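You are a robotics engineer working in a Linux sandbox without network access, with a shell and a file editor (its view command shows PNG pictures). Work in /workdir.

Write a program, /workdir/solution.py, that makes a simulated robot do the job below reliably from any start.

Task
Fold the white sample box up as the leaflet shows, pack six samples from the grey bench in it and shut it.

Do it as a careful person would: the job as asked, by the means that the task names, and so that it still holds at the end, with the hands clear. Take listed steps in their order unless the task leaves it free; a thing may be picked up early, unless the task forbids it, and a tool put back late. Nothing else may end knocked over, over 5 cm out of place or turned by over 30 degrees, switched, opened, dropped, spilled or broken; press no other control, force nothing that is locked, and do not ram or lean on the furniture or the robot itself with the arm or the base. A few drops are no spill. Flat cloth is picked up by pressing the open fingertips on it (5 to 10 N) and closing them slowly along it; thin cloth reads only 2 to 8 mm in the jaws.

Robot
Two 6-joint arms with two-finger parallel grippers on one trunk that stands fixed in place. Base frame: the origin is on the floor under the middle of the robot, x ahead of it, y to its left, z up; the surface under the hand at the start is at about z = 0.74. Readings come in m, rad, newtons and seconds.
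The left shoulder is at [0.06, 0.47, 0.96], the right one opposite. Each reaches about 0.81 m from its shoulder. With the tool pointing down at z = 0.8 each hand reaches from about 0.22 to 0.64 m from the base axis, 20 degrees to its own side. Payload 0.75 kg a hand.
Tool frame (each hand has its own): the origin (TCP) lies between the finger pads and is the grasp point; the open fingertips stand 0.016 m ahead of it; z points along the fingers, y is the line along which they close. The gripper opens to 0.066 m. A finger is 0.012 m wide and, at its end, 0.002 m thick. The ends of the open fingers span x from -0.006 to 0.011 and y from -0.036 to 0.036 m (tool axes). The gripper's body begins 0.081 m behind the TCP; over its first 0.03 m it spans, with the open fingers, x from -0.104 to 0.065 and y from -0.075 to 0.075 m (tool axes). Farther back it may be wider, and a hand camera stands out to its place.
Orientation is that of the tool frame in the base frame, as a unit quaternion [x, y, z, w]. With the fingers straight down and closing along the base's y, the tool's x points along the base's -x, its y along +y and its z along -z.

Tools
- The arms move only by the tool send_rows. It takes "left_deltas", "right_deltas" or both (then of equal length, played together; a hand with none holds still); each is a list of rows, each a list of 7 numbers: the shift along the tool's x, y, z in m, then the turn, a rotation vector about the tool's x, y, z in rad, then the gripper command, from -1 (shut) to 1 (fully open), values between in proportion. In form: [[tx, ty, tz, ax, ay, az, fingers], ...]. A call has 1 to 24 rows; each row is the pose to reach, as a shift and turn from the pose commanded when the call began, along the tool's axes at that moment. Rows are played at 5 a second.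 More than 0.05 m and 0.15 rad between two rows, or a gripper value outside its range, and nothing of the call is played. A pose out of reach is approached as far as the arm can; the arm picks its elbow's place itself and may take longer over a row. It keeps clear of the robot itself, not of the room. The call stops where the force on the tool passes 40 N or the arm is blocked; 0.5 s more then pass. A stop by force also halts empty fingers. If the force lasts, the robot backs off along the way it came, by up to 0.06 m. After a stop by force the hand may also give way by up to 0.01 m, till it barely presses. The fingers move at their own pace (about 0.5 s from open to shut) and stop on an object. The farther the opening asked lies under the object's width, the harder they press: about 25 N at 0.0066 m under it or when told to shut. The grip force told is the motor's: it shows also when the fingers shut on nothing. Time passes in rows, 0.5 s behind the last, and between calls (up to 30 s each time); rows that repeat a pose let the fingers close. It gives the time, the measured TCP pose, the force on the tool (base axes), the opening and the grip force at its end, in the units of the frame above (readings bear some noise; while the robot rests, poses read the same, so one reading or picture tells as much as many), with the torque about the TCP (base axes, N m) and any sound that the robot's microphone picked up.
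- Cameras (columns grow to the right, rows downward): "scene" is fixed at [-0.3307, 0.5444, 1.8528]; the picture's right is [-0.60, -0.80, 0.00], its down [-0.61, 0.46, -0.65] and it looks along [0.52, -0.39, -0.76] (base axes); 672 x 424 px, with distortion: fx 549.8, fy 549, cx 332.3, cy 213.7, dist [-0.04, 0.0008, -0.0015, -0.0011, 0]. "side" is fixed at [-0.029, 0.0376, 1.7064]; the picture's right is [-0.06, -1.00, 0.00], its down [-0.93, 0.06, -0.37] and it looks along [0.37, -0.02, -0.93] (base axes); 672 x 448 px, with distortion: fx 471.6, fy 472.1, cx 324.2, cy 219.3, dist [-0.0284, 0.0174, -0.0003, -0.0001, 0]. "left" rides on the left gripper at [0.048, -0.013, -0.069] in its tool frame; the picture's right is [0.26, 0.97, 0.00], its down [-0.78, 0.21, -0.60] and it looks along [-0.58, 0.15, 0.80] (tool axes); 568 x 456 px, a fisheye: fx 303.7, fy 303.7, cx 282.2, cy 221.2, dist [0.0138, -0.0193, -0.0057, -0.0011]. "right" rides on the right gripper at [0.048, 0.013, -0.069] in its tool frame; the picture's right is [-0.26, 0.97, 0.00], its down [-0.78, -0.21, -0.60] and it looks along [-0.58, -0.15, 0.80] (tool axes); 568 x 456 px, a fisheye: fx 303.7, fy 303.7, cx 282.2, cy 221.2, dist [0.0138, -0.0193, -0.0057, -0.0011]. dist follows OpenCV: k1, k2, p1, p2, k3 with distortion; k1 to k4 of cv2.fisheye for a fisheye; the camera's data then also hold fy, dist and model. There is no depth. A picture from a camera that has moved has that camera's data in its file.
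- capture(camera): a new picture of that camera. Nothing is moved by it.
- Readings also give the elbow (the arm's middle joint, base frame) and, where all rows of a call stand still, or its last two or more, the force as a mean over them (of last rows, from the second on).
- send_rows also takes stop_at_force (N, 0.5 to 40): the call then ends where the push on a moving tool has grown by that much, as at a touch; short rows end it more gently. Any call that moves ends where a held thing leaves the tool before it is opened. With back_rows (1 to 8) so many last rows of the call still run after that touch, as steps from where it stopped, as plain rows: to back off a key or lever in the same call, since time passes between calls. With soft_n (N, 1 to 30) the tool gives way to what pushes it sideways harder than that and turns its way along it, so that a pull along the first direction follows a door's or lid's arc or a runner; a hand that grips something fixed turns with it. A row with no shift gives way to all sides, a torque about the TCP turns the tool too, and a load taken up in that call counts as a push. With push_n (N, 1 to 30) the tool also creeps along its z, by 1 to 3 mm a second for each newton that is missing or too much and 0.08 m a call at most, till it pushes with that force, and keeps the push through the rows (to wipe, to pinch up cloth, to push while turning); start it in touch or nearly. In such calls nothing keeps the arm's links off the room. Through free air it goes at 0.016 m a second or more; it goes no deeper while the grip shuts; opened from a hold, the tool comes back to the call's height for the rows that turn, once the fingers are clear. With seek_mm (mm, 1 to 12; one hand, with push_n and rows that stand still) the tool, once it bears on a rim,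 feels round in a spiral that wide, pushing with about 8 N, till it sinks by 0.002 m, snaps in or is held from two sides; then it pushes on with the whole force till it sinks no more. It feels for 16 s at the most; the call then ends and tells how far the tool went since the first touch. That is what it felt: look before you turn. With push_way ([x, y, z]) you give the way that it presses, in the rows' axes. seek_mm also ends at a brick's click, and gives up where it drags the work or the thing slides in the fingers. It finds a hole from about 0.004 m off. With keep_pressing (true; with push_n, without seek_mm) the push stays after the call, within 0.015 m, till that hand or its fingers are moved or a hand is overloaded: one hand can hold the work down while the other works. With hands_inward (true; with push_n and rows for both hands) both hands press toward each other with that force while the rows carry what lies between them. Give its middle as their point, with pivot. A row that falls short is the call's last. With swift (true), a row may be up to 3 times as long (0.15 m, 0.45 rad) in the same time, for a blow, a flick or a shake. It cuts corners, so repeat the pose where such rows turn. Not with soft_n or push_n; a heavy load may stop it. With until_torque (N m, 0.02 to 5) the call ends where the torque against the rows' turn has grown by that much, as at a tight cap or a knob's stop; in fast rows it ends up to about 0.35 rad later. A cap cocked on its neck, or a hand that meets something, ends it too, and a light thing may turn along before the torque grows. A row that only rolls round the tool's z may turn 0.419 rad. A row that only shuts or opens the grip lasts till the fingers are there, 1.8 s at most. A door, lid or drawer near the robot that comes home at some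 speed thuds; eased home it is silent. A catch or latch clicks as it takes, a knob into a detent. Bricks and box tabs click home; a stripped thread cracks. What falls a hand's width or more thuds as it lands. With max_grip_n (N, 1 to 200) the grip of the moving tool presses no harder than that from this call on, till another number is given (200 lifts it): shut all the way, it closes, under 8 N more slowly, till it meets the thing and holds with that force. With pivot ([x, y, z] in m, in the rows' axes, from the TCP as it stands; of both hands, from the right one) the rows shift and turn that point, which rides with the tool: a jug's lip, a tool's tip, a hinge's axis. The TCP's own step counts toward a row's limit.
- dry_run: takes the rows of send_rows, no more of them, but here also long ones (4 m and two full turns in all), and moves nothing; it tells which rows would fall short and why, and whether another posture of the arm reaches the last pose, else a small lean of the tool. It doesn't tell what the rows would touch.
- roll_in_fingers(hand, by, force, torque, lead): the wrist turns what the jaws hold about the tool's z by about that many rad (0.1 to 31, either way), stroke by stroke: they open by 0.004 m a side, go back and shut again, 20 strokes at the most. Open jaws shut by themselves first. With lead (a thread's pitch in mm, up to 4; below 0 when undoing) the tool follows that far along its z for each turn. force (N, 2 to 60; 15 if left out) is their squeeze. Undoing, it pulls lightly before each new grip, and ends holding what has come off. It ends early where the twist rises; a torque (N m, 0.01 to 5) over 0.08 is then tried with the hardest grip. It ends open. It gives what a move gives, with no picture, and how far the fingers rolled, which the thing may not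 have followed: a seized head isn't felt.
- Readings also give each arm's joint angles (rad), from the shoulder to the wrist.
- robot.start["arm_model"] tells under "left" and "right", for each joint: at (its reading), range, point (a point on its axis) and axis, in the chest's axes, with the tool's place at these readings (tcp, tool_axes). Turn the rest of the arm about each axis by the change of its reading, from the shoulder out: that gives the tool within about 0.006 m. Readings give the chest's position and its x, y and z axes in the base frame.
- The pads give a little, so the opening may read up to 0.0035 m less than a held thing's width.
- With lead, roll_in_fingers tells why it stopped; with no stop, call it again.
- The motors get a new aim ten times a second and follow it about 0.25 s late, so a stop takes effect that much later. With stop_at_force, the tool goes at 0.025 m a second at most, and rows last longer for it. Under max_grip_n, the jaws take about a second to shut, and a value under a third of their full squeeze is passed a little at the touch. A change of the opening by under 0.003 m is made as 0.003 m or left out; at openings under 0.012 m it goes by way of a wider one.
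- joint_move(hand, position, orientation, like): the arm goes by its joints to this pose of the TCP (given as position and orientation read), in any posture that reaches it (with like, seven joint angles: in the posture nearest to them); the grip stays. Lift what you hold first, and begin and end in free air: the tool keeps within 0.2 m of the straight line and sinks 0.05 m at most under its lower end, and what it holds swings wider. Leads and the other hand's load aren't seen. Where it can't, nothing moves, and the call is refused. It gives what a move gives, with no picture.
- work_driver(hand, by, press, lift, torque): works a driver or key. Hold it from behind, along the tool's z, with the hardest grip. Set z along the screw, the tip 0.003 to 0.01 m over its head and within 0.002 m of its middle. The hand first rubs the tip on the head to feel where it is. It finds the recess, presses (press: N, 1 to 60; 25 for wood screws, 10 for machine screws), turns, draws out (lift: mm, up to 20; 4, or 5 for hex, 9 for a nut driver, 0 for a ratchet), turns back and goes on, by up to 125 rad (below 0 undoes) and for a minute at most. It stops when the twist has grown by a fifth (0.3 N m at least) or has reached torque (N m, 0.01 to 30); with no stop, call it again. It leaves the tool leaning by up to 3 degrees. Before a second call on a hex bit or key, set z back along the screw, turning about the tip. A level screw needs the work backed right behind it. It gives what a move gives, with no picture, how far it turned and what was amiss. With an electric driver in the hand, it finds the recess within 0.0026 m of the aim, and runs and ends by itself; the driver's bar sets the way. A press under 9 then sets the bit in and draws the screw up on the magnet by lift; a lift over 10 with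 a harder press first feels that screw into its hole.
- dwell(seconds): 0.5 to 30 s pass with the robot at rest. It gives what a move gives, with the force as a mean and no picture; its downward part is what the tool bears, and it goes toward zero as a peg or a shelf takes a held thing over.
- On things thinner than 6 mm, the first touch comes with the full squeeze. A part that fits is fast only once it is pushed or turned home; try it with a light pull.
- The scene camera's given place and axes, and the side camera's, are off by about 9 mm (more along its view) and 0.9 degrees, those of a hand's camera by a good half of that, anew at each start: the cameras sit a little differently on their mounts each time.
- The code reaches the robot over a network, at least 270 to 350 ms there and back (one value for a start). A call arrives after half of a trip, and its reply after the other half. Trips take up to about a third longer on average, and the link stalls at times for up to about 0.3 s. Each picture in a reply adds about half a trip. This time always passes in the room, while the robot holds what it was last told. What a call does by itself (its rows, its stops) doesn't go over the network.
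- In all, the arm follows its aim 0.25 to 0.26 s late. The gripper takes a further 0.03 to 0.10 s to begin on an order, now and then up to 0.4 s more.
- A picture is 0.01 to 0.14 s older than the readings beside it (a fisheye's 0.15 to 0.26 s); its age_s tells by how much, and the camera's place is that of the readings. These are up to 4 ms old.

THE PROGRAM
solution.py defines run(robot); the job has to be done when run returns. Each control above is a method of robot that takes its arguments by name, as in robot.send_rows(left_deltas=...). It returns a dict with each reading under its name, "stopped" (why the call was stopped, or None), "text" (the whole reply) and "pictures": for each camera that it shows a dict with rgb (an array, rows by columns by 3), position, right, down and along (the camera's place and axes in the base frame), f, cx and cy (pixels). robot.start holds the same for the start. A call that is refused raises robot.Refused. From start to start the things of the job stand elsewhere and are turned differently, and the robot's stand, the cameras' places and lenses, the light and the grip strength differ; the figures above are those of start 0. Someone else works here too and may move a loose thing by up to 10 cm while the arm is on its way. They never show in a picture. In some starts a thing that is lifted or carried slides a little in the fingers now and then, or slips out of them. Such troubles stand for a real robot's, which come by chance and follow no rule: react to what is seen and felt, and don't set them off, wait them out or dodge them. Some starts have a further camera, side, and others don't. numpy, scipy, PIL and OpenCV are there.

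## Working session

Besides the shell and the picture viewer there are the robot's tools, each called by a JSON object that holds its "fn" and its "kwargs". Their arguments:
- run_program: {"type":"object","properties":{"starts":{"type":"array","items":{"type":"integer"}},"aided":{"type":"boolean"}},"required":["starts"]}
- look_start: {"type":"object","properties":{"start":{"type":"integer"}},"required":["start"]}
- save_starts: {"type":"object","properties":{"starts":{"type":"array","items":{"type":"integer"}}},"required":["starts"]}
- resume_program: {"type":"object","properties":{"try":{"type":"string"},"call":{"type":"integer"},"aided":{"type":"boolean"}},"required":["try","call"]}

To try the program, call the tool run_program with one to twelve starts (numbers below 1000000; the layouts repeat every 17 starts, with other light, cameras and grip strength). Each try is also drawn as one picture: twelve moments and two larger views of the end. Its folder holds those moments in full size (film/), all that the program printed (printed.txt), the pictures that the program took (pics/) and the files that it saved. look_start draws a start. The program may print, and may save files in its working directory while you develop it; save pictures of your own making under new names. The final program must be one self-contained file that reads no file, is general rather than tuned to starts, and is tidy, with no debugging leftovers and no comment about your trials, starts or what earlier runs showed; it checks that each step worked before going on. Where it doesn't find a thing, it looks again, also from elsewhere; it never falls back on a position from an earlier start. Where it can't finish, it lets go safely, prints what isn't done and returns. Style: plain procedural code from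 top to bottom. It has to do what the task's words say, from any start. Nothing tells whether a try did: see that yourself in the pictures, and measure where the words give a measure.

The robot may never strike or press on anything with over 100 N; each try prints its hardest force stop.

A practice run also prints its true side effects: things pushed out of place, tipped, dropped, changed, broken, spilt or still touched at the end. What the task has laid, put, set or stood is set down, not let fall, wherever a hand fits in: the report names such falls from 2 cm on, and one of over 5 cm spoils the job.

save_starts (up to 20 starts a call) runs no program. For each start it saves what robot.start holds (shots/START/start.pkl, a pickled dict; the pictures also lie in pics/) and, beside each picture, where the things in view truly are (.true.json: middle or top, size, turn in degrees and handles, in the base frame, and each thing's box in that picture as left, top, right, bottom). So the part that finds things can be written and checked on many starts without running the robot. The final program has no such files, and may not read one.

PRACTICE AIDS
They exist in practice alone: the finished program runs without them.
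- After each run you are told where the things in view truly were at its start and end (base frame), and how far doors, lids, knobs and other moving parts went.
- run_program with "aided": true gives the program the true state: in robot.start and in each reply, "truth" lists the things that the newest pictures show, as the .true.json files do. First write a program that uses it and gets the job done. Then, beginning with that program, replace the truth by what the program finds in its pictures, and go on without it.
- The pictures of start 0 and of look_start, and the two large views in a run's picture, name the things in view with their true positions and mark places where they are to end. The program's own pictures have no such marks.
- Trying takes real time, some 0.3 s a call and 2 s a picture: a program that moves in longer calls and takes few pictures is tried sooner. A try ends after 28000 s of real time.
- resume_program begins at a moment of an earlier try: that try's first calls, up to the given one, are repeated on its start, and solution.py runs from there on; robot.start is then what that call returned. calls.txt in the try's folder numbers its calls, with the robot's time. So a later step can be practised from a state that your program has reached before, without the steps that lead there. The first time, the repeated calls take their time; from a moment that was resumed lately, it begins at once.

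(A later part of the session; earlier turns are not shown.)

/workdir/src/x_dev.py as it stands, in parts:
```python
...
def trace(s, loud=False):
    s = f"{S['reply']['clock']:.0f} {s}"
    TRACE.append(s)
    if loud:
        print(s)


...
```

View /workdir/tmp/a.png

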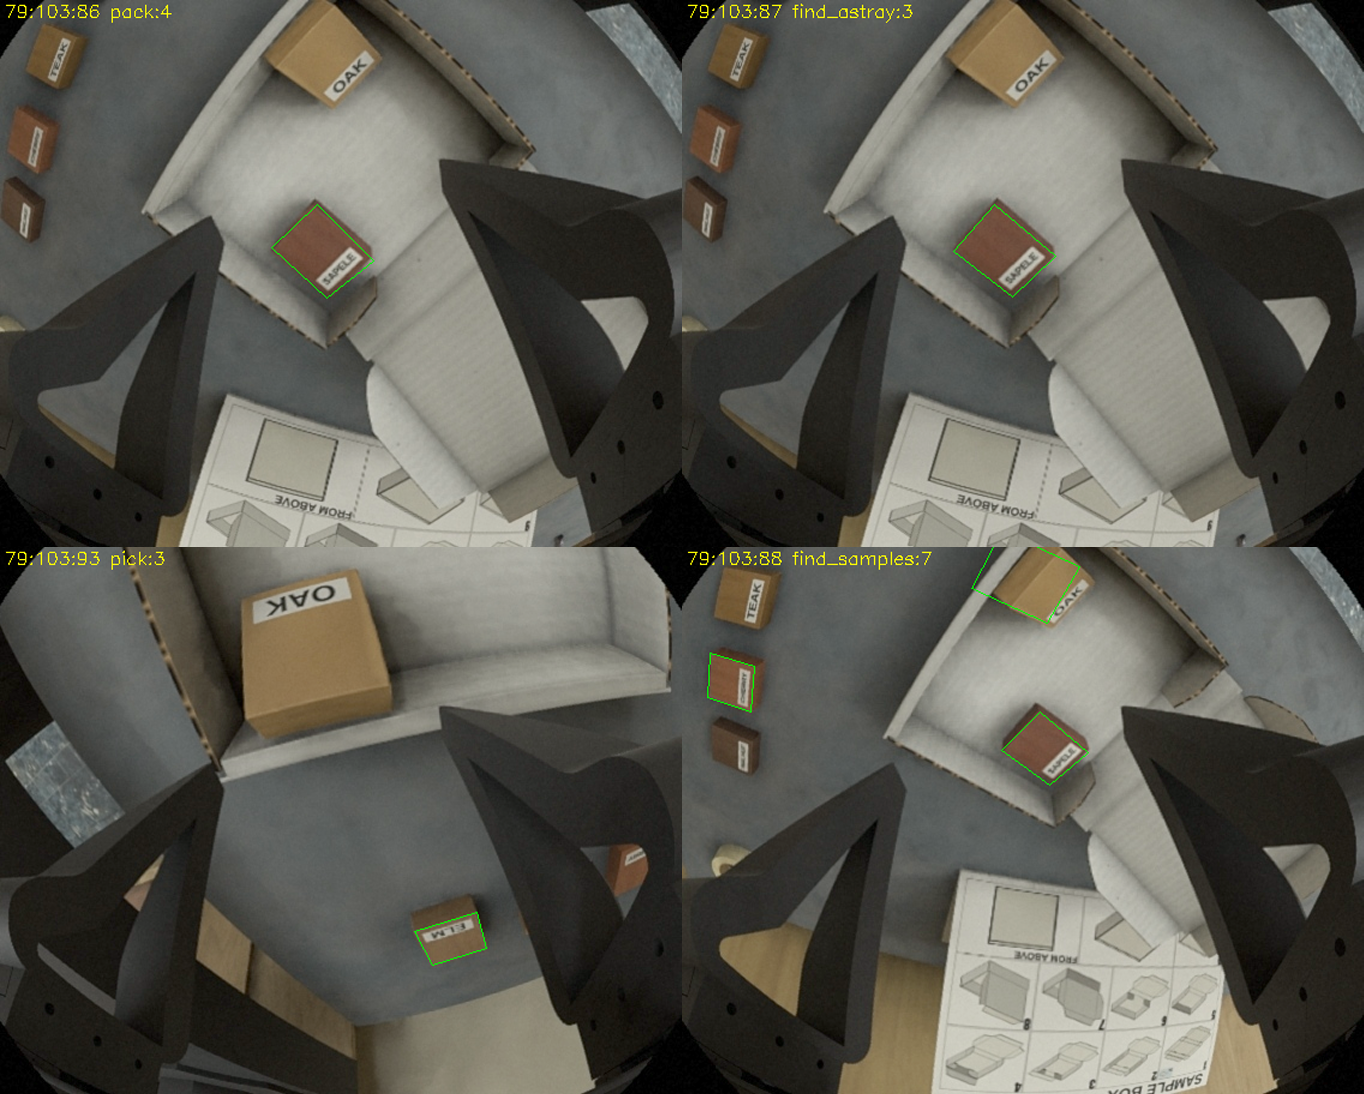

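```bash
cd /workdir && grep -H -B1 -A1 "left the tool" runs/06[7-9]_*/trace.txt runs/07*_*/trace.txt | cut -c6-150 | sed 's/; the commanded.*//; s/\/trace.txt//' | grep -v "^$" | head -70
```

```text
067_start2-750 #324 pick:9  |r 128,-160,12 lag 0,-1,-0 w45.0 g23 F-3,-2,5 held -1,1,3 t0
067_start2:753 ## stopped in row 6 (right hand): the held thing left the tool
067_start2-755 #326 travel<put_in  bw=35 |r 51,34,64 lag -4,-1,-3 w0.0 g18 F-9,-11,2
067_start5-928 #416 pick:9  |r 227,-226,11 lag -0,0,-1 w45.0 g27 F6,2,5 held -0,2,2 t0
067_start5:931 ## stopped in row 7 (right hand): the held thing left the tool
067_start5-933 #420 look right put_in:6 err -1,1,-0.4  0.1s
070_start1-520 #235 roll_front:19 box 419,-24,-1 fw=88 wt=98 lfe=90 ls=90 iw=27 rfe=90 rs=90 |r 1,-65,28 lag 1,3,3 w35.6 g5 F1,2,8
070_start1:522 ## stopped in row 6 (right hand): the held thing left the tool
070_start1-524 #237 latch:3 box 420,-24,-1 iw=57 |r -1,-69,10 lag -1,1,-2 w27.6 g2 F3,4,5
070_start6-162 #88 pick:9  |r -3,-231,9 lag 0,1,1 w44.9 g24 F0,3,1 held 1,-2,-0 t0
070_start6:165 ## stopped in row 8 (right hand): the held thing left the tool
070_start6-204 #111 pick:7  |r 94,-267,8 lag -0,-1,0 w65.6 g0 F1,0,3
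071_start10-74 #51 pick:9  |r 84,-360,8 lag 1,-0,-0 w44.9 g33 F2,3,6 held 1,-5,-1 t0
071_start10:76 ## stopped in row 6 (right hand): the held thing left the tool
071_start10-109 #68 pick:7  |r 114,-369,9 lag 1,-1,1 w65.7 g0 F0,1,4
071_start4-577 #255 roll_front:19  ls=90 lfe=90 fw=88 wt=98 iw=30 rs=90 rfe=90 |r 0,-65,27 lag 0,3,1 w34.7 g2 F-3,-3,6
071_start4:579 ## stopped in row 3 (right hand): the held thing left the tool
071_start4-581 #257 latch:3 box 400,-27,-2 iw=58 |r -1,-70,11 lag -1,-1,-2 w27.8 g1 F2,3,5
071_start4-864 #373 travel<put_in  |r -2,-124,40 lag -3,-0,1 w44.9 g32 F-4,-5,2 held -2,-1,3 t1
071_start4:866 ## stopped in row 6 (right hand): the held thing left the tool
071_start4-870 #375 put_in:8  |r -0,34,41 lag -1,-1,-1 w0.0 g26 F-6,-10,1
072_start10-90 #58 pick:9  |r -26,-381,8 lag 0,0,0 w44.9 g33 F0,0,5 held 4,-2,-1 t0
072_start10:94 ## stopped in row 13 (right hand): the held thing left the tool
072_start10-142 #84 pick:7  |r 156,-457,9 lag 1,0,1 w65.5 g0 F0,1,3
072_start10-633 #294 roll_front:19 box 415,-38,-2 fw=88 wt=98 iw=30 lfe=90 ls=90 rfe=90 rs=91 |r 2,-66,28 lag 2,2,3 w34.7 g1 F0,0,7
072_start10:636 ## stopped in row 6 (right hand): the held thing left the tool
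072_start10-637 #296 latch:3  iw=58 |r 0,-70,9 lag 0,-0,-3 w27.7 g1 F2,2,5
072_start2-162 #85 pick:9  |r -176,-158,8 lag -1,-1,-0 w45.0 g23 F-3,-1,-1 held -9,1,-2 t1
072_start2:165 ## stopped in row 6 (right hand): the held thing left the tool
072_start2-209 #108 pick:7  |r -164,-192,8 lag -2,2,0 w65.8 g0 F0,1,3
072_start5-93 #60 pick:9  |r 164,-323,7 lag 2,0,-1 w45.0 g27 F1,2,-0 held 0,-1,-2 t0
072_start5:96 ## stopped in row 9 (right hand): the held thing left the tool
072_start5-133 #80 pick:7  |r 222,-373,7 lag -0,1,-1 w65.9 g0 F2,2,3
072_start5-1064 #467 tuck_in:11 box 404,-121,-6 bw=89 lf=116 |r 46,-45,90 lag 1,5,4 w33.1 g2 F9,1,-0
072_start5:1067 ## stopped in row 7 (right hand): the held thing left the tool
072_start5:1069 ## stopped in row 2 (right hand): the held thing left the tool
072_start5:1070 ## stopped in row 1 (right hand): the held thing left the tool
072_start5:1071 ## stopped in row 2 (right hand): the held thing left the tool
072_start5:1073 ## stopped in row 2 (right hand): the held thing left the tool
072_start5-1074 #473 tuck_in:12 box 403,-116,-5 |r 42,-46,62 lag -3,10,3 w31.0 g2 F2,-1,5
072_start7-1047 #476 tuck_in:11 box 399,-114,-6 lf=115 |r 45,-45,90 lag -0,5,4 w30.6 g2 F9,1,-2
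072_start7:1050 ## stopped in row 7 (right hand): the held thing left the tool
072_start7:1052 ## stopped in row 2 (right hand): the held thing left the tool
072_start7-1053 #479 tuck_in:12 box 398,-112,-6 |r 43,-48,63 lag -2,9,5 w31.1 g3 F2,-1,3
072_start8-235 #125 pick:9  |r 92,-276,8 lag -1,-2,-0 w55.0 g33 F8,6,0 held -4,-3,0 t0
072_start8:237 ## stopped in row 6 (right hand): the held thing left the tool
072_start8-277 #148 pick:7  |r 98,-345,7 lag -1,-0,-1 w65.8 g0 F-4,-3,4
075_start15-174 #89 pick:9  |r -171,-187,8 lag 1,-0,-0 w44.8 g33 F2,2,5 held 0,1,-1 t0
075_start15:176 ## stopped in row 5 (right hand): the held thing left the tool
075_start15-220 #112 pick:7  |r -173,-195,7 lag -1,1,-1 w66.1 g0 F-1,1,2
076_start43-1198 #526 tuck_in:11 box 404,-122,-7 lf=112 |r 44,-44,89 lag -1,6,4 w31.5 g2 F9,3,-2
076_start43:1201 ## stopped in row 7 (right hand): the held thing left the tool
076_start43-1203 #528 tuck_in:12 box 403,-121,-7 l=78 lf=115 |r 43,-46,65 lag -2,10,6 w30.8 g3 F1,-2,5
079_start103-147 #76 pick:10  |r -108,-234,7 lag -0,0,-1 w44.8 g33 F-0,1,5 held -3,3,-2 t0
079_start103:149 ## stopped in row 5 (right hand): the held thing left the tool
079_start103-193 #99 pick:8  |r -111,-235,8 lag -1,1,0 w65.9 g0 F0,2,3
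079_start103-890 #393 pick:10  |r 209,-151,11 lag -0,-1,-1 w45.1 g33 F-1,-1,4 held -0,2,2 t0
079_start103:893 ## stopped in row 11 (right hand): the held thing left the tool
079_start103-896 #395 carry:1  |r -54,-126,36 lag -0,-0,-3 w0.0 g26 F5,5,-5
079_start103-961 #432 carry:1  |r -54,-127,39 lag -0,-1,-0 w44.8 g33 F5,5,-4 held 2,1,4 t1
079_start103:964 ## stopped in row 10 (right hand): the held thing left the tool
079_start103-966 #434 carry:1  |r -56,35,41 lag -2,0,-1 w0.0 g26 F-4,-10,3
079_start109-168 #90 pick:10  |r -21,-254,7 lag -1,-0,-1 w45.1 g25 F-7,-5,1 held 0,2,-2 t0
079_start109:171 ## stopped in row 7 (right hand): the held thing left the tool
079_start109-214 #113 pick:8  |r 10,-270,8 lag -1,2,-0 w66.0 g0 F1,2,3
079_start110-135 #78 pick:10  |r -14,-263,9 lag 0,1,1 w44.8 g32 F3,4,4 held -1,-4,0 t0
079_start110:137 ## stopped in row 5 (right hand): the held thing left the tool
079_start110-187 #104 pick:8  |r -9,-277,9 lag -1,0,1 w65.7 g0 F2,0,2
079_start110-253 #135 pick:10  |r 122,-368,12 lag 1,0,4 w44.8 g31 F1,0,-0 held 1,-5,3 t0
079_start110:256 ## stopped in row 7 (right hand): the held thing left the tool
```

```bash
cd /workdir && cat src/f_tray.py
```

```text
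# ---------------------------------------------------------------- holding and sliding the box

def tips_on(hand, point, twist=0.0):
    """Both fingertips on a level face, with the hand leaning toward its shoulder as far as its reach needs."""
    lean = np.arcsin(np.clip((np.linalg.norm((point - SHOULDER[hand])[:2]) - 0.52) / 0.216, 0.1, 0.72))
    out = turn(Z, twist) @ outward(hand, point)
    return pose_at(point + Z * 0.005 * np.sin(lean), ray(out, np.degrees(lean) - 90), np.cross(Z, out))


def slide(spots, motion, press, opening=JAW):
    """Press fingertips on something, {hand: point}, and carry them through a motion along the bench and a little beyond, as they slip."""
    ends = {}
    for hand, start in spots.items():
        way = put(motion, start) - start
        end = start + way + (0.1 * way + unit(way) * min(0.008, np.linalg.norm(way))) * (len(spots) - 0.85)
        twist = np.degrees(rotvec(motion[:3, :3])[2] - np.arcsin(np.cross(outward(hand, start), outward(hand, end))[2]))
        ends[hand] = tips_on(hand, start, -twist / 2), tips_on(hand, end, twist / 2), (0.55 * unit(way) - Z) * press
        travel(hand, shifted(ends[hand][0], Z * 0.025), opening)
    count, paths = max(len(between(A, B, 0.012, 2.5)) for A, B, _ in ends.values()), {}
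    for hand, (A, B, drag) in ends.items():
        rows = [row(shifted(A, Z * up)) for up in (0.017, 0.01, 0.005, 0.002, 0)] + [row(A, force=-Z * press * k) for k in (0.5, 1, 1)]
        rows += [row(blend(A, B, t), force=drag) for t in np.linspace(0, 1, count + 1)[1:]]
        paths[hand] = rows + [row(B, force=drag)] * 2 + [row(B, force=-Z * press)] + [row(shifted(B, Z * up)) for up in (0, 0.01, 0.025)]
    play(paths)


def shift_box(x, y):
    """Slide the box square to the robot, with its base's middle at x, y. Turning it takes both hands."""
    for _ in range(6):
        centre, askew = on_box(0, 0), abs(box_way(1, 0)[1]) > 0.06
        if not askew and (abs(centre[:2] - [x, y]) < [0.008, 0.012]).all():
            return
        if centre[1] < 0.15 and (askew or abs(centre[1] - y) > 0.05):
            spots, goal = {"left": on_box(0, 190, 3), "right": on_box(0, -45, 3)}, frame(p=[x, y, BENCH])
        else:
            spots, goal = {"left": on_box(0, 45, 3)}, frame(box_pose()[:3, :3], [min(x, centre[0]) if askew else x, y, BENCH])
        slide(spots, goal @ inv(box_pose()), 11)
        set_box(goal, 0.01, 3)
        inspect("left", 0, 30)
    raise Setback("the box would not slide into place")


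def pin(hand, x, y, z, lean, press, opening=0.06, stalk=-1, roll=0):
    """Hold the card down with the fingertips; the hand leans toward its own side."""
    def pose():
        side = own_side(hand)
        along = turn(box_way(0, 1), roll) @ turn(box_way(-side, 0), lean) @ -Z
        return flipped(pose_at(on_box(x, y, z + 5 * np.sin(np.radians(lean))), along, box_way(1, 0)), stalk * side * Y)

    if hand not in S["pins"]:
        make_room(hand)
        travel(hand, shifted(pose(), Z * (0.02 if opening else 0.05)), 0.06)
        look(hand)
        rows = [row(meant(hand), opening)] * 3 * (not opening) + toward(hand, pose(), step=0.007)
        play({hand: rows + [row(pose(), force=-Z * press * k) for k in (0.3, 0.6, 1)]})
        keep_pressing(hand)


def unpin(hand):
    del S["pins"][hand]
    T = meant(hand)
    play({hand: [row(T, force=-Z * 8), row(T)] + [row(shifted(T, Z * up)) for up in (0.008, 0.02)]})


# ---------------------------------------------------------------- the sides

STARTED = 6


def rub_up(hand, name, edge, hinge, top, stalk, lean=0, follow=0.9):
    """Carry a point of a panel's free edge up about a crease by `top` degrees, and down again.

    The jaws shut with little force, so that one fingertip bears steadily on the edge."""
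    width = 0.048

    def rub(angle, opening=0.0, lift=0.0, down=0.0):
        out, pivot = box_way(*np.subtract(edge, hinge)), on_box(*hinge, 1.5)
        tip = on_panel(name, *edge)[0]
        tip[2] = max(tip[2] - 0.008, BENCH + (0.1 + 5 * np.sin(np.radians(lean))) * MM) + lift * MM
        force = (ray(out, angle + 90) * min(angle / 12, 1) * 0.25 / ((tip - pivot) @ out) - ray(out, angle) * 5) * (opening == 0)
        tip, R = put(about(pivot, np.cross(out, Z), angle), tip), turn(np.cross(out, Z), follow * angle)
        T = flipped(finger_at(tip, R @ turn(box_way(-own_side(hand), 0), lean) @ ray(out, 263), R @ -out, width), stalk)
        return row(T, opening, force - Z * down, tip)

    wide = width + 0.008
    travel(hand, *rub(0, wide, 30)[:2], height=0.07)
    look(hand)
    above = rub(0, wide, 5)[0]
    move(hand, above, step=0.01)
    settle(hand, above)
    for side in SIDES:
        doubt([side], range(0, 48, 2))
    flat = on_panel(name, *edge)[0][2] < BENCH + 0.004
    play({hand: [rub(0, wide, 2), rub(0, wide)] + [rub(0, wide, down=2 * flat)] * 2})
    play({hand: [rub(0, down=2 * flat)] * 4}, max_grip_n=4)
    if flat:
        play({hand: [rub(0, down=down) for down in (10, 20, 20)]})
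    play({hand: [rub(0, down=down * flat) for down in (10, 4, 0)] + [rub(angle) for angle in np.linspace(0, top / 3, 7)[1:]]})
    if S["reply"][hand + "_width"] > 0.004:
        play({hand: [rub(angle) for angle in np.linspace(top / 3, top, 9)[1:]]})
        play({hand: [rub(angle) for angle in np.linspace(top, 2, 10)[1:]]})
    T = meant(hand)
    play({hand: [row(T, JAW)] * 3 + [row(shifted(T, Z * 0.02))]}, max_grip_n=200)
    forget_box(0.002, 1)


def start_sides(again):
    """No finger gets under a flat side. Tip the blank up about each side's crease, which leaves that side raised a little."""
    if min(map(angle_of, SIDES)) < STARTED:
        shift_box(0.409, 0.128)
    if angle_of("left side") < STARTED:
        pin("right", -93, 10, 3, 35, 22, 0, roll=-12)
        rub_up("left", "right side", (141.4, 60), (-96.5, 60), 40 + 3 * again, Y)
        unpin("right")
        set_fold("left side", 15, 5)
        inspect("left", 0, 0)
        expect(angle_of("left side") >= STARTED, "the near side stayed flat")
    if angle_of("right side") < STARTED:
        pin("left", 93, 20, 3, 25, 22, 0)
        rub_up("right", "left side", (-141.4, -55), (96.5, -55), 40 + 3 * again, Y, 25, 0)
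        withdraw("right")
        unpin("left")
        set_fold("left side", 30, 10)
        set_fold("right side", 15, 5)
        inspect("left", 0, 0)
        expect(angle_of("right side") >= STARTED, "the far side stayed flat")


def press_over(name, press):
    """Push a raised side over, almost flat, with the inner face of one left finger. It springs back to upright."""
    across, opening, top = (1 if "right" in name else -1), 0.05, 166

    def push(angle, force=0.0, gap=0.0):
        out, origin, lean = box_way(across, 0), on_box(96.5 * across, 40, 1.5), np.interp(angle, [30, 90], [10 * (across > 0), 0])
        reach = np.interp(angle, [70, 100], [min(12, 45 * np.sin(np.radians(first)) - 0.5 - 0.08 * lean), 11])
        tip = origin + (ray(out, angle) * 45 + ray(out, angle - 90) * 1.5 - ray(out, max(angle, 85)) * reach + out * gap) * MM
        T = flipped(finger_at(tip, turn(box_way(-1, 0), lean) @ ray(out, np.interp(angle, [30, 90], [262, 269])), -out, opening), Y)
        return row(T, opening, ray(out, np.interp(angle, [15, 40, 60, 180], [175, 150, 155, 270])) * force, tip)

    first = angle_of(name)
    travel("left", shifted(push(first, gap=6)[0], Z * 0.04), opening)
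    look("left")
    first, ears = angle_of(name), [ear for ear in FOLDS if PANELS[ear][0] == name]
    doubt([name] + ears, stages((0, 0, 0), (72, 0, 0), (94, -43, -43), (100, -43, -43), step=2.5))
    rows = toward("left", push(first, gap=6)[0]) + [push(first, gap=6), push(first, gap=2), push(first, 3), push(first, 6)]
    play({"left": rows + [push(angle, 7) for angle in np.arange(first, 90, 6)]})
    play({"left": [push(angle, 5) for angle in np.linspace(max(first, 90), 135, 10)]})
    play({"left": [push(angle, np.interp(angle, [135, 152, top], [5, 8, press])) for angle in np.linspace(139, top, 14)]})
    play({"left": [push(top, press)] * 20})
    play({"left": [push(angle, 5 * (angle - 90) / (top - 90)) for angle in np.linspace(top, 80, 10)]})
    move("left", shifted(meant("left"), Z * 0.04), step=0.015)
    set_fold(name, 90, 4)
    for ear in ears:
        set_fold(ear, -39, 5)
    forget_box(0.001, 0.5)


def fold_sides(again):
    for name in SIDES[::-1]:
        if angle_of(name) < 85:
            pin("right", 0, -68, 3, 42, 24)
            press_over(name, 18 + 2 * again)
    if "right" in S["pins"]:
        unpin("right")
    inspect("left", 0, 0)
    expect(min(map(angle_of, SIDES)) > 84 - 2 * again, "a side does not stand upright")


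# ---------------------------------------------------------------- ears and the double front wall

# corners of the last 28 mm of a finger
FINGER = np.array([(3.5 + way * (5 + 0.34 * back), -thick, 16 - back) for back in (0, 28) for way in (-1, 1) for thick in (0.087 * back, 1.5 + 0.45 * back)]) * MM


def sweep_ear(hand, name, top, stalk):
    """Swing an ear in with one fingertip, low down, so that the side stays as it is."""
    across, along = (1 if "right" in name else -1), (1 if "back" in name else -1)
    opening, fingers = 0.062, turn(box_way(-own_side(hand), 0), 26) @ -Z

    def push(angle, force=0.0, gap=0.0):
        spot, inward = on_panel(name, across * 110, along * 123, {name: angle})
        T = finger_at(spot, fingers, box_way(-across, 0), opening)
        corners = put(T, FINGER - Y * opening / 2)
        return row(flipped(shifted(T, -inward * (((corners - spot) @ inward).max() + gap)), stalk * own_side(hand) * Y), opening, inward * force)

    travel(hand, shifted(push(angle_of(name), gap=0.01)[0], -fingers * 0.05), opening)
    look(hand)
    first = angle_of(name)
    doubt([name], range(-50, 100, 3))
    move(hand, shifted(push(first, gap=0.01)[0], -fingers * 0.045))
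    rows = toward(hand, push(first, gap=0.01)[0], step=0.012) + [push(first, gap=0.005)]
    play({hand: rows + [push(angle, 1.5) for angle in np.arange(first, 60, 8)]})
    play({hand: [push(angle, 1.5) for angle in np.linspace(max(first, 60), top, 12)] + [push(top, 1.5)]})
    play({hand: [push(angle) for angle in np.linspace(top, 85, 5)] + [row(shifted(push(75)[0], Z * up)) for up in (0.015, 0.04)]})
    set_fold(name, 0.55 * top - 4, 5)
    set_fold(PANELS[name][0], angle_of(PANELS[name][0]) - 3, 4)
    forget_box(0.001, 0.5)


def pin_base():
    if "left" not in S["pins"]:
        if min(map(angle_of, FRONT_EARS)) < 60 or len(between(box_pose(), frame(p=[0.395, -0.03, BENCH]), 0.025, 8)) > 1:
            shift_box(0.395, -0.03)
        pin("left", 0, 45, 3, 40, 23)


def fold_front_ears(again):
    for name in FRONT_EARS:
        if angle_of(name) < 68:
            pin_base()
            sweep_ear("right", name, 150 + 4 * again, -1)
    inspect("right", 0, -90)
    expect(min(map(angle_of, FRONT_EARS)) > 66, "a front ear did not stay in")


def front_state():
    """The front wall's angle, and that of the inner wall against it."""
    return angle_of("front wall"), angle_of("wall top") + angle_of("inner wall")


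def start_front(top):
    """Tip the tray up about the front crease by its near side, which leaves the front wall raised a little."""
    def grip():
        return flipped(pose_at(on_box(-96.5, 20, 24), turn(box_way(-1, 0), 40) @ -Z, box_way(1, 0)), -Y)

    pin("right", 0, -78, 3, 35, 22, 0)
    unpin("left")
    travel("left", grip() @ frame(p=-Z * 0.045), 0.036)
    look("left")
    T = grip()
    play({"left": toward("left", T) + [row(T)] + [row(T, 0)] * 4})
    expect(0.0008 < S["reply"]["left_width"] < 0.005, "I missed the near side")
    doubt(["front wall"], range(0, 24, 2))
    tipped = [row(about(on_box(0, -81.5, 1.5), box_way(1, 0), angle) @ about(put(T, TIP), box_way(1, 0), -0.2 * angle) @ T, 0, Z * min(2, angle / 5))
              for angle in np.linspace(0, top, 14)]
    play({"left": tipped + tipped[-1:] * 4})
    play({"left": tipped[::-1]})
    let_go("left", 0.045)
    set_fold("front wall", 0.45 * (top - 13), 4)
    forget_box(0.003, 1)
    unpin("right")


def roll_front():
    """Raise the front wall and roll the inner wall over the ears with the leading finger, till the jaws stand astride both."""
    def push(front, roll, force=0.0, gap=0.0):
        out, angle, top = box_way(0, -1), front + roll, np.clip(roll - 13, roll / 2, 90)
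        edge, inward = on_panel("inner wall", 0, -175.5, zip(FRONT, (front, top, roll - top)))
        lean = np.interp(angle, [30, 90], [32, 0])
        slope = max(angle, 114 - lean)
        reach = min(np.interp(angle, [180, 225], [0.013, 0.01]), (edge[2] - BENCH - 0.0025) / max(0.1, np.sin(np.radians(min(slope, 90)))))
        tip = edge - ray(out, slope) * reach + out * gap - inward * np.interp(angle, [180, 240], [0.001, 0])
        opening = np.clip((on_box(0, -83.5) - tip) @ out + np.interp(angle, [150, 200, 222], [0.016, 0.013, 0.002]), 0, JAW) * (angle > 130)
        T = flipped(finger_at(tip, ray(out, 270 - lean), out, opening), X)
        return row(T, opening, ray(out, 180 + front - np.interp(angle, [30, 90], [30, 0])) * force, tip)

    travel("right", shifted(push(*front_state(), gap=0.008)[0], Z * 0.03), 0)
    look("right", {("front wall",): angle_of("front wall") + np.arange(-8, 9)})
    first = front_state()
    stops = [first] + [stop for stop in ((35, 22), (40, 60), (50, 85), (70, 85), (87, 85), (89, 110), (90, 135)) if sum(stop) > sum(first)]
    rows = toward("right", push(*first, gap=0.008)[0], step=0.008) + [push(*first, gap=gap) for gap in (0.008, 0.004, 0)] + [push(*first, 4)]
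    play({"right": rows + [push(*p, 4) for p in stages(*stops[:2], step=4)]})
    play({"right": [push(*p, 4) for p in stages(*stops[1:], step=5)]})


def astride(width, tilt, height, front=90, opening=None, down=0.0, pull=0.0):
    """The right hand's outer finger on the front wall, that high up it, and the other one over the inner wall."""
    out = box_way(0, -1)
    tip = on_box(0, -81.5, 1.5) + (ray(out, front) * (height - 1.5) + ray(out, front - 90) * 2) * MM
    T = flipped(finger_at(tip, ray(out, 270 - tilt), -out, width * MM), X)
    return row(T, width * MM if opening is None else opening, out * pull - Z * down)


def reroll_front():
    """Bring a front wall that has been rolled before, and has sprung back, between the jaws again."""
    travel("right", shifted(astride(62, 30, 36, 35)[0], Z * 0.04), 0.062)
    look("right")
    rows = toward("right", astride(62, 30, 36, 35)[0]) + [astride(62, 30, 36, front) for front in np.linspace(35, 90, 12)]
    play({"right": rows + [astride(*p, down=2) for p in stages((62, 30, 36), (44, 24, 35), (38, 8, 28), (35, -2, 25), step=4)]})


def latch():
    """Pinch the double wall together low down and tilt the hand, so that the tabs ride over the base to their slots."""
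    for height, pull in ((13, 4), (12, 7), (11, 9), (11, 9)):
        play({"right": [astride(*p, down=5) for p in stages((33, -2, 24), (28, -2, height), step=3)] + [astride(28, -2, height, down=5)] * 2})
        play({"right": [astride(width, tilt, height, 90, 0, 2, pull) for width, tilt in ((24, -2), (20, -2), (18, -2), (15, 1), (13, 4), (11, 8), (11, 8))]})
        if S["reply"]["right_width"] < 0.012:
            break
    expect(0.006 < S["reply"]["right_width"] < 0.012, "the inner wall did not come down")
    play({"right": [astride(11, tilt, 12, 90, 0) for tilt in (2, -3, -8)] + [astride(11, -4, 16, 90, 0.025)] * 3})
    move("right", shifted(meant("right"), Z * 0.06), step=0.015)
    for name, angle in zip(SIDES + FRONT_EARS + FRONT, (90, 90, 90, 90, 90, 82, 97)):
        set_fold(name, angle, 5 if angle != 90 else 1.5)
    forget_box(0.001, 0.5)


def pin_wall_top(press=22):
    pin("right", 0, -76, 48, 0, press, stalk=1)


def fold_front(again):
    pin_base()
    if on_panel("inner wall", 0, -175.5)[0][2] < BENCH + 0.006:
        start_front(40 + 3 * again)
        pin_base()
        inspect("right", 0, -110)
        expect(on_panel("inner wall", 0, -175.5)[0][2] > BENCH + 0.006, "the front wall stayed flat")
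    doubt(FRONT, stages((0, 0, 0), (12, 0, 0), (12, 92, 2), (21, 92, 2), (15, 20, 5), (25, 40, 12), (50, 50, 40), (50, 40, 70), (52, 55, 75), (90, 80, 100), (90, 90, 90), step=3))
    if sum(front_state()) < 130:
        roll_front()
    else:
        reroll_front()
    latch()
    pin_wall_top(22 + 2 * min(again, 2))
    for name in FRONT:
        set_fold(name, 90, 1.5)
    expect(S["clicks"] >= 2 or again > 1, "the tabs did not click")
    unpin("left")


def fold_back_ears(again):
    for name in BACK_EARS:
        if angle_of(name) < 80:
            pin_wall_top()
            sweep_ear("left", name, 168 + 2 * again, 1)
    inspect("left", 0, 110)
    expect(min(map(angle_of, BACK_EARS)) > 79, "a back ear did not stay in")
    if "right" in S["pins"]:
        unpin("right")
```

```bash
cd /workdir && sed -n '/== start_sides 0/,$p' runs/079_start107/trace.txt | cut -c1-190 | head -120
```

```text
224 == start_sides 0
232 #118 slide:14 box 431,143,-28 |l -44,-34,27 lag -0,-1,-2 w66.0 g0 F0,-0,-5
240 #122 look left shift_box:12 195/202 err -1,-1,-0.5  0.1s
256 #126 slide:14 box 420,126,-15 |l -122,140,29 lag 0,0,0 w66.0 g0 F-0,0,-5 |r 18,-69,29 lag 1,-2,-2 w66.0 g0 F1,5,-5
264 look left shift_box:12 FAILED
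264 start_sides SETBACK the box is not as I expected it
268 #131 let_go:5  |l -11,25,201 lag -1,-1,0 w66.0 g0 F-9,8,-2
270 #132 let_go:5  |r -81,-509,239 lag -2,-1,-1 w66.0 g0 F5,2,1
275 #138 look left find_box:9 264/269 err -1,0,-0.7  0.1s
275 == start_sides 1
291 #141 slide:14 box 416,132,-9 |l -77,185,28 lag 0,1,-1 w66.0 g0 F-1,-0,-5 |r 4,-36,29 lag -2,1,-2 w66.0 g0 F3,11,-6
298 #145 look left shift_box:12 155/158 err -0,-1,-0.7  0.1s
312 #148 slide:14 box 417,131,-6 |l -50,186,27 lag 0,1,-1 w66.0 g0 F-1,-0,-5 |r 7,-46,30 lag 1,1,-1 w66.0 g0 F7,11,-5
319 #152 look left shift_box:12 151/154 err -2,-1,-0.2  0.1s
333 #155 slide:14 box 415,131,-3 |l -37,189,27 lag -0,0,-1 w66.0 g0 F-1,-1,-5 |r 2,-44,29 lag 1,0,-2 w66.0 g0 F6,11,-5
340 #159 look left shift_box:12 145/148 err -1,0,0.0  0.1s
349 #163 look right pin:10 130/137 err -1,1,0.0  0.1s
354 #164 pin:12 box 415,130,-3 |r -97,10,5 lag -4,-0,-0 w0.0 g24 F0,-0,22
358 #165 travel<rub_up box 414,130,-3 |l 118,60,34 lag 0,-0,1 w55.9 g0 F2,-0,3
358 #167 look left rub_up:17 104/116 err -1,4,0.1  0.1s
361 #168 rub_up:19  |l 117,60,8 lag -1,-0,0 w55.9 g0 F-1,1,3 |r -97,9,5 lag -4,-1,-1 w0.0 g24 F-0,-1,24
365 #171 rub_up:24  |l 120,58,4 lag 2,-2,1 w55.9 g0 F2,-2,7 |r -97,9,5 lag -4,-1,-1 w0.0 g23 F-0,2,23
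366 #172 rub_up:25  |l 118,59,4 lag 0,-1,1 w48.8 g4 F8,-1,4 |r -97,9,5 lag -4,-1,-1 w0.0 g24 F-1,-1,26
368 #173 rub_up:27 box 414,130,-2 |l 118,60,4 lag 0,-0,1 w48.8 g4 F12,-3,21 |r -97,9,5 lag -4,-1,-1 w0.0 g24 F-0,2,25
371 #174 rub_up:28 box 411,131,-2 t14 fw=2 ls=14 rs=3 bw=4 |l 109,61,57 lag -2,1,0 w48.3 g3 F17,-5,-3 |r -98,9,5 lag -5,-1,-1 w0.0 g24 F0,-0,26
373 #175 rub_up:30 box 389,132,-2 t42 ls=42 rs=6 bw=13 |l 56,60,149 lag -2,0,-1 w48.3 g3 F11,-5,2 |r -99,9,5 lag -6,-1,-1 w0.0 g23 F-0,0,26
376 #176 rub_up:31 box 413,131,-2 t2 ls=6 rs=1 bw=0 |l 118,62,13 lag 0,2,2 w45.3 g3 F-6,5,1 |r -99,9,5 lag -6,-1,-1 w0.0 g24 F-0,-0,26
377 #177 rub_up:33 box 413,131,-2 t4 |l 118,60,30 lag 0,-0,-1 w66.0 g0 F3,-2,-4 |r -99,9,5 lag -6,-1,-1 w0.0 g24 F0,2,25
379 #178 unpin:3 box 413,131,-2 ls=13 |r -95,11,25 lag -2,1,-1 w0.0 g23 F4,14,-6
390 #182 look left start_sides:9 141/146 err -1,2,-0.1  0.6s
395 #185 look left pin:10 77/79 err -1,2,-0.1  0.1s
400 #186 pin:12  |l 92,20,5 lag -1,0,-1 w0.0 g22 F0,-2,27
405 #189 look right rub_up:17 126/132 err -2,2,-0.2  0.1s
407 #190 rub_up:19  |r -119,-58,7 lag -2,-1,-3 w56.1 g0 F-3,-11,4 |l 92,20,5 lag -2,0,-1 w0.0 g22 F-0,-1,25
411 #193 rub_up:24  |r -115,-56,6 lag 2,0,1 w56.1 g0 F-4,-8,3 |l 92,20,5 lag -2,0,-1 w0.0 g22 F-1,-2,24
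413 #194 rub_up:25  |r -114,-56,7 lag 3,0,1 w48.8 g3 F-7,-6,0 |l 92,20,5 lag -1,0,-1 w0.0 g22 F-1,-2,25
416 #195 rub_up:28 box 415,131,-2 t10 ls=39 rs=10 bw=3 |r -107,-56,62 lag 2,-0,-2 w29.4 g2 F-2,4,-5 |l 93,20,5 lag -1,0,0 w0.0 g22 F-0,-2,26
419 ## stopped in row 8 (left hand): the force on the tool passed its limit at 40 N (the readings are from after the stop); the commanded pose is now the measured one
419 #196 rub_up:30 box 437,129,0 t42 ls=37 rs=41 bw=12 |r -51,-57,163 lag 0,0,0 w3.2 g9 F1,-0,-0 |l 97,23,6 lag 3,3,1 w0.0 g22 F4,-1,4
419 start_sides SETBACK stopped in row 8 (left hand): the force on the tool passed its limit at 40 N (the readings
422 #197 let_go:5 box 409,130,-1 t4 rs=6 bw=1 rlw=2 |r -59,-77,204 lag -1,0,-4 w23.5 g0 F7,12,0
425 #198 let_go:5 box 409,130,-1 rs=14 |l 91,41,46 lag -2,0,-4 w0.0 g22 F10,-4,-5
431 #201 travel<withdraw  ls=19 |l -89,246,240 lag 0,-1,0 w0.0 g22 F6,-3,2
439 #209 look left find_box:9 198/205 err -3,1,-0.1 ls6/19 0.6s
439 == start_sides 2
439 start_sides ok
439 == fold_sides 0
450 #213 look right pin:10 82/125 err -2,2,-0.1 ls6/19 0.1s
453 #214 pin:12  |r -1,-70,6 lag -1,-2,-1 w60.5 g0 F0,2,24
457 #217 look left press_over:13 106/125 err -2,2,-0.1 ls6/19 0.1s
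463 #218 press_over:17 box 408,130,0 rs=92 |l 71,41,37 lag -5,1,-0 w50.4 g2 F14,-5,-0
466 #219 press_over:18  fw=0 rs=134 |l 48,41,27 lag -1,1,-0 w50.4 g2 F12,-6,-1
470 #220 press_over:19  rfe=-40 rs=150 rbe=-40 |l 42,41,19 lag 3,1,8 w50.1 g2 F6,-0,25
475 #221 press_over:20  rfe=-79 rs=161 rbe=-79 |l 39,41,14 lag 0,1,3 w50.4 g2 F6,-1,21
478 #222 press_over:21  rfe=-43 rs=94 rbe=-43 |l 82,41,37 lag 2,1,1 w49.7 g0 F-10,5,2
479 #223 press_over:22  |l 80,42,75 lag 1,1,-1 w49.7 g0 F0,0,-5
482 #226 look left press_over:13 87/108 err -1,2,-0.3 ls12/19 0.1s
489 #227 press_over:17 box 408,129,0 t1 ls=95 bw=-1 |l -70,39,36 lag 3,-1,-0 w50.4 g3 F-12,4,0
491 #228 press_over:18 box 408,129,0 ls=134 |l -50,40,26 lag -1,-0,-1 w50.1 g2 F-9,5,6
495 #229 press_over:19  lfe=-78 ls=161 lbe=-78 |l -40,39,14 lag -1,-1,2 w51.1 g4 F-13,8,27
500 #230 press_over:20 box 409,129,-1 |l -40,39,14 lag -1,-1,2 w51.1 g4 F-13,7,28
503 #231 press_over:21  lfe=-44 ls=94 lbe=-44 |l -82,41,36 lag -2,1,-1 w49.7 g0 F5,-5,-4
504 #232 press_over:22  |l -80,41,76 lag 0,1,-2 w49.7 g0 F0,0,-5
506 #233 unpin:3 box 409,130,0 |r -2,-69,23 lag -1,-1,-3 w60.5 g0 F7,7,-7
516 #237 look left fold_sides:7 172/187 err -3,3,-0.8  1.0s
516 fold_sides ok
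516 == fold_front_ears 0
534 #241 slide:14 box 405,-25,-1 |l -12,2,28 lag 0,-0,-1 w65.5 g0 F1,-0,-6 |r -7,-234,26 lag 0,-1,-2 w66.0 g0 F-0,-1,-5
541 #245 look left shift_box:12 136/157 err -2,4,-0.3  0.1s
547 #248 look left pin:10 61/63 err -2,3,-0.4  0.1s
550 #249 pin:12  |l -0,46,6 lag -0,1,-1 w59.6 g0 F1,-1,28
555 #252 look right sweep_ear:12 165/190 err -3,4,-0.4  0.1s
557 #253 sweep_ear:15  |r -114,-112,58 lag 1,-1,-1 w62.1 g0 F-3,-4,3
562 #254 sweep_ear:17  lfe=59 ls=92 |r -29,-106,12 lag 0,-0,-0 w62.1 g0 F-6,-6,3
565 #255 sweep_ear:18  lfe=152 ls=90 |r -32,-48,11 lag -3,0,-1 w61.9 g0 F-5,-7,4
567 #256 sweep_ear:19  lfe=79 ls=87 |r -23,-95,51 lag 1,1,-1 w62.1 g0 F1,0,-4
570 #259 look right sweep_ear:12 131/152 err -2,3,0.2  0.1s
572 #260 sweep_ear:15  |r 114,-112,57 lag -0,-1,-1 w62.1 g0 F-10,-6,2
577 #261 sweep_ear:17  rfe=56 rs=92 |r 32,-109,12 lag -1,1,-1 w62.1 g1 F9,4,-6
580 #262 sweep_ear:18  rfe=147 rs=89 |r 33,-50,14 lag 4,-3,1 w61.9 g0 F-8,-7,3
582 #263 sweep_ear:19  rfe=77 rs=87 |r 22,-96,52 lag -2,-0,-1 w62.1 g0 F0,0,-5
586 #266 look right fold_front_ears:5 163/184 err -3,3,-0.3  1.0s
586 fold_front_ears ok
586 == fold_front 0
592 #269 look right pin:10 97/134 err -2,4,-0.4  0.1s
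597 #270 pin:12  |r -1,-78,5 lag -1,-0,-1 w0.0 g24 F3,4,24
599 #271 unpin:3  |l -2,44,23 lag -1,-0,-3 w59.6 g0 F6,-6,-6
601 #274 look left start_front:8 91/116 err -3,3,-0.3  0.1s
606 #275 start_front:10  ls=90 |l -96,21,23 lag 1,1,-1 w1.8 g29 F-5,7,4 |r -1,-78,5 lag -2,-0,-1 w0.0 g23 F2,3,23
610 #276 start_front:15 box 405,-41,-1 t36 lfe=86 fw=36 rs=84 |l -95,-12,80 lag 2,6,-4 w1.8 g30 F-8,18,-3 |r 0,-79,5 lag 0,-1,-1 w0.0 g23 F0,1,26
614 #277 start_front:16 box 405,-25,-1 t1 lfe=79 fw=13 |l -96,20,26 lag 0,0,2 w1.8 g30 F1,1,5 |r -1,-78,5 lag -1,0,-1 w0.0 g24 F-1,3,24
617 #278 let_go:5 box 405,-25,-1 |l -98,49,57 lag -1,-0,-1 w21.9 g0 F4,-6,-6
619 #279 unpin:3  |r -2,-77,24 lag -2,1,-2 w0.0 g24 F4,5,-5
627 #283 look left pin:10 36/57 err -4,-1,0.4  0.1s
630 #284 pin:12  |l 1,47,6 lag 1,2,-1 w59.8 g0 F3,-0,27
633 #287 look right fold_front:5 148/200 err -2,3,-0.1  0.4s
638 #290 look right roll_front:14 60/61 err -1,3,0.1  0.3s
643 #291 roll_front:18  lfe=81 wt=9 iw=8 fw=38 ls=86 rs=83 |r -1,-149,53 lag -1,1,-0 w0.0 g23 F-1,-5,-5
652 ## stopped in row 9 (right hand): the force on the tool passed its limit at 40 N (the readings are from after the stop); the commanded pose is now the measured one
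652 #293 roll_front:19 box 406,-24,-1 lfe=99 wt=64 iw=28 fw=91 rfe=99 rs=85 |r 5,-78,50 lag 0,0,0 w42.6 g0 F-1,-1,3
652 fold_front SETBACK stopped in row 9 (right hand): the force on the tool passed its limit at 40 N (the reading
655 #294 let_go:5  lfe=84 wt=34 iw=12 fw=50 rfe=84 |r 4,-79,96 lag -1,-1,-5 w62.6 g0 F-0,-1,-5
657 #295 let_go:5  |l -3,74,41 lag -1,-0,-4 w59.8 g0 F6,-6,-6
673 #306 look left find_box:9 207/276 err -4,3,-0.0 wt54/34 iw70/12 fw65/50 1.1s
673 == fold_front 1
681 look left pin:10 FAILED
681 fold_front SETBACK the box is not as I expected it
685 #310 let_go:5  |l -1,77,63 lag -1,-0,-1 w66.0 g0 F6,-6,-5
687 #311 let_go:5  |r -65,-359,240 lag -1,-1,-0 w65.5 g0 F3,2,0
695 #317 look left find_box:9 224/275 err -4,4,0.0 wt54/34 iw69/12 0.1s
695 == fold_front 2
702 look left pin:10 FAILED
702 fold_front SETBACK the box is not as I expected it
706 #321 let_go:5  |l -0,78,63 lag -0,1,-2 w66.0 g0 F6,-5,-5
708 #322 let_go:5  |r -66,-359,240 lag -2,-1,0 w65.5 g0 F2,1,1
717 #328 look left find_box:9 229/275 err -4,4,0.1 wt53/34 iw68/12 0.1s
717 == fold_front 3
724 look left pin:10 FAILED
724 fold_front SETBACK the box is not as I expected it
728 #332 let_go:5  |l -1,77,63 lag -1,0,-2 w66.0 g0 F6,-6,-5
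```

```bash
cd /workdir; cat > tmp/t1.py <<'E'
import glob,re,sys
for f in sorted(glob.glob('/workdir/runs/0[7-9][0-9]_start*/trace.txt')):
    s=f.split('/')[-2]
    if int(s[:3])<int(sys.argv[1]): continue
    st={}; out=[]
    for l in open(f):
        for k,v in re.findall(r' (\w+)=(-?\d+)',l): st[k]=int(v)
        g=lambda *a:'/'.join(str(st.get(k)) for k in a)
        if 'fold_sides ok' in l: out.append('sides '+g('ls','rs'))
        if 'fold_front_ears ok' in l: out.append('ears '+g('ls','rs')+' '+g('lfe','rfe'))
        if 'roll_front:18' in l: out.append('r18 '+g('ls','rs')+' '+g('lfe','rfe')+' '+g('fw','wt','iw'))
        if 'roll_front:19' in l: out.append('r19 '+g('ls','rs')+' '+g('lfe','rfe')+' '+g('fw','wt','iw')+' '+l.split('|r')[1].strip())
    if out: print(s[1:3],s[9:],' | '.join(out))
E
python3 tmp/t1.py 70
```

```text
70 0 sides 94/94 | ears 87/89 79/77 | r18 86/84 81/76 37/8/7 | r19 90/90 90/91 90/98/27 3,-65,27 lag 3,3,2 w34.6 g1 F-1,-1,7
70 1 sides 94/94 | ears 88/86 78/76 | r18 86/83 80/75 34/10/8 | r19 90/90 90/90 88/98/27 1,-65,28 lag 1,3,3 w35.6 g5 F1,2,8
70 6 sides 94/94 | ears 86/88 78/77 | r18 86/84 81/77 34/9/8 | r19 90/90 90/90 90/98/27 2,-65,27 lag 2,4,2 w34.3 g1 F-4,-3,6
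71 10 sides 94/94 | ears 88/87 78/75 | r18 87/84 79/75 28/11/10 | r19 84/84 100/99 11/143/8 1,-74,23 lag 1,-6,-2 w34.2 g0 F-6,-8,6 | r18 84/84 78/75 19/91/2 | r19 84/84 78/75 14/86/2 -0,-70,20 lag -0,-2,-5 w34.2 g0 F0,-2,3
71 11 sides 95/94 | ears 87/85 79/78 | r18 86/85 80/78 36/10/9 | r19 90/90 90/90 89/98/25 1,-65,29 lag 1,3,4 w36.7 g0 F-0,-0,9
71 12 sides 94/94 | ears 87/86 79/77 | r18 86/84 81/77 37/9/8 | r19 90/90 90/90 88/97/34 1,-66,26 lag 1,2,1 w34.0 g0 F0,-1,7
71 15 sides 94/94 | ears 84/88 80/80
71 3 sides 94/94 | ears 88/85 78/80 | r18 87/85 82/80 38/8/7 | r19 90/90 91/91 91/98/33 3,-65,27 lag 3,3,2 w34.3 g1 F0,0,7
71 4 sides 94/94 | ears 88/87 78/77 | r18 86/85 80/77 34/10/9 | r19 90/90 90/90 88/98/30 0,-65,27 lag 0,3,1 w34.7 g2 F-3,-3,6
72 10 sides 94/94 | ears 88/87 78/76 | r18 86/84 80/75 33/10/9 | r19 90/91 90/90 88/98/30 2,-66,28 lag 2,2,3 w34.7 g1 F0,0,7
72 15 sides 96/92 | ears 86/84 83/81
72 2 sides 94/94 | ears 88/87 80/77 | r18 87/84 82/77 38/8/7 | r19 91/90 93/92 91/98/24 3,-66,29 lag 3,2,4 w36.7 g0 F-1,-2,10
72 5 sides 95/94 | ears 89/86 77/78 | r18 85/84 79/78 35/10/9 | r19 90/90 90/90 90/98/25 1,-63,28 lag 1,5,3 w35.3 g4 F3,3,8
72 7 sides 94/94 | ears 88/88 78/76 | r18 86/84 81/76 37/9/7 | r19 90/90 91/91 90/97/30 2,-67,26 lag 2,1,1 w34.3 g0 F-1,-2,7
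72 8 sides 94/94 | ears 87/86 78/77 | r18 86/84 79/77 33/10/9 | r19 91/92 91/92 87/92/38 0,-66,27 lag 0,2,2 w34.5 g0 F-5,-4,8
75 13 sides 94/94 | ears 88/88 78/76 | r18 86/84 80/75 35/10/9 | r19 90/90 90/90 90/98/27 2,-64,28 lag 2,4,3 w34.0 g2 F-1,-0,7
75 15 sides 94/94 | ears 87/86 80/77 | r18 87/84 82/77 35/10/8 | r19 90/90 91/91 91/98/24 2,-65,29 lag 2,3,4 w36.4 g0 F1,0,8
75 36 sides 94/94 | ears 88/86 78/77 | r18 86/84 80/77 34/9/8 | r19 90/91 90/90 88/98/30 0,-65,27 lag 0,4,2 w34.8 g3 F0,1,7
75 43 sides 94/94 | ears 87/86 79/77 | r18 86/84 81/77 36/9/8 | r19 90/90 92/91 90/98/22 3,-64,30 lag 3,4,4 w36.6 g0 F1,2,8
75 9 sides 94/94 | ears 89/85 78/77 | r18 86/84 79/77 31/12/11 | r19 90/91 90/90 89/98/28 1,-65,27 lag 1,3,2 w34.7 g2 F-2,-3,7
79 103 sides 94/94 | ears 87/85 78/77 | r18 86/84 81/77 38/9/8 | r19 88/88 89/89 87/85/51 3,-67,25 lag 3,1,0 w34.0 g0 F-0,0,6
79 104 sides 94/94 | ears 87/87 79/76 | r18 86/82 81/77 39/8/7 | r19 90/90 92/91 91/98/25 3,-64,29 lag 3,4,4 w36.6 g0 F2,1,9
79 105 sides 94/94 | ears 87/88 78/76 | r18 86/84 80/75 35/9/8 | r19 90/90 90/90 88/98/29 1,-66,28 lag 1,2,3 w34.5 g2 F-1,-1,7
79 106 sides 94/94 | ears 86/87 79/77 | r18 87/84 81/76 31/11/10 | r19 92/92 89/99 84/90/21 -0,-66,38 lag -0,2,13 w39.8 g13 F-7,-8,21 held -115,-194,29 t0
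79 107 sides 94/94 | ears 87/87 79/77 | r18 86/83 81/77 38/9/8 | r19 86/85 99/99 91/64/28 5,-78,50 lag 0,0,0 w42.6 g0 F-1,-1,3
79 108 sides 94/94 | ears 88/88 78/77 | r18 86/84 80/77 38/9/8 | r19 90/90 90/90 88/97/38 3,-68,24 lag 3,0,-1 w33.8 g1 F-3,-4,5
79 109 sides 94/94 | ears 88/86 77/76 | r18 86/84 79/76 33/9/8 | r19 92/92 90/95 86/90/28 1,-65,35 lag 1,3,10 w37.4 g6 F-1,-1,16
79 110 sides 94/94 | ears 87/86 79/78 | r18 86/84 81/78 37/8/7 | r19 90/90 90/90 90/98/26 3,-64,28 lag 3,4,3 w34.6 g2 F0,1,8
79 111 sides 94/94 | ears 87/86 79/76 | r18 86/84 81/76 37/9/8 | r19 90/90 90/90 90/98/25 1,-64,28 lag 1,4,3 w36.7 g0 F0,2,8
79 112 sides 94/94 | ears 88/87 78/77 | r18 86/83 81/76 37/10/8 | r19 91/91 90/90 90/99/24 1,-64,29 lag 1,4,4 w33.9 g1 F1,1,8
79 113 sides 94/94 | ears 88/87 78/76 | r18 86/84 81/76 36/10/8 | r19 90/90 90/90 90/98/25 1,-65,29 lag 1,3,4 w34.4 g2 F1,1,8
```

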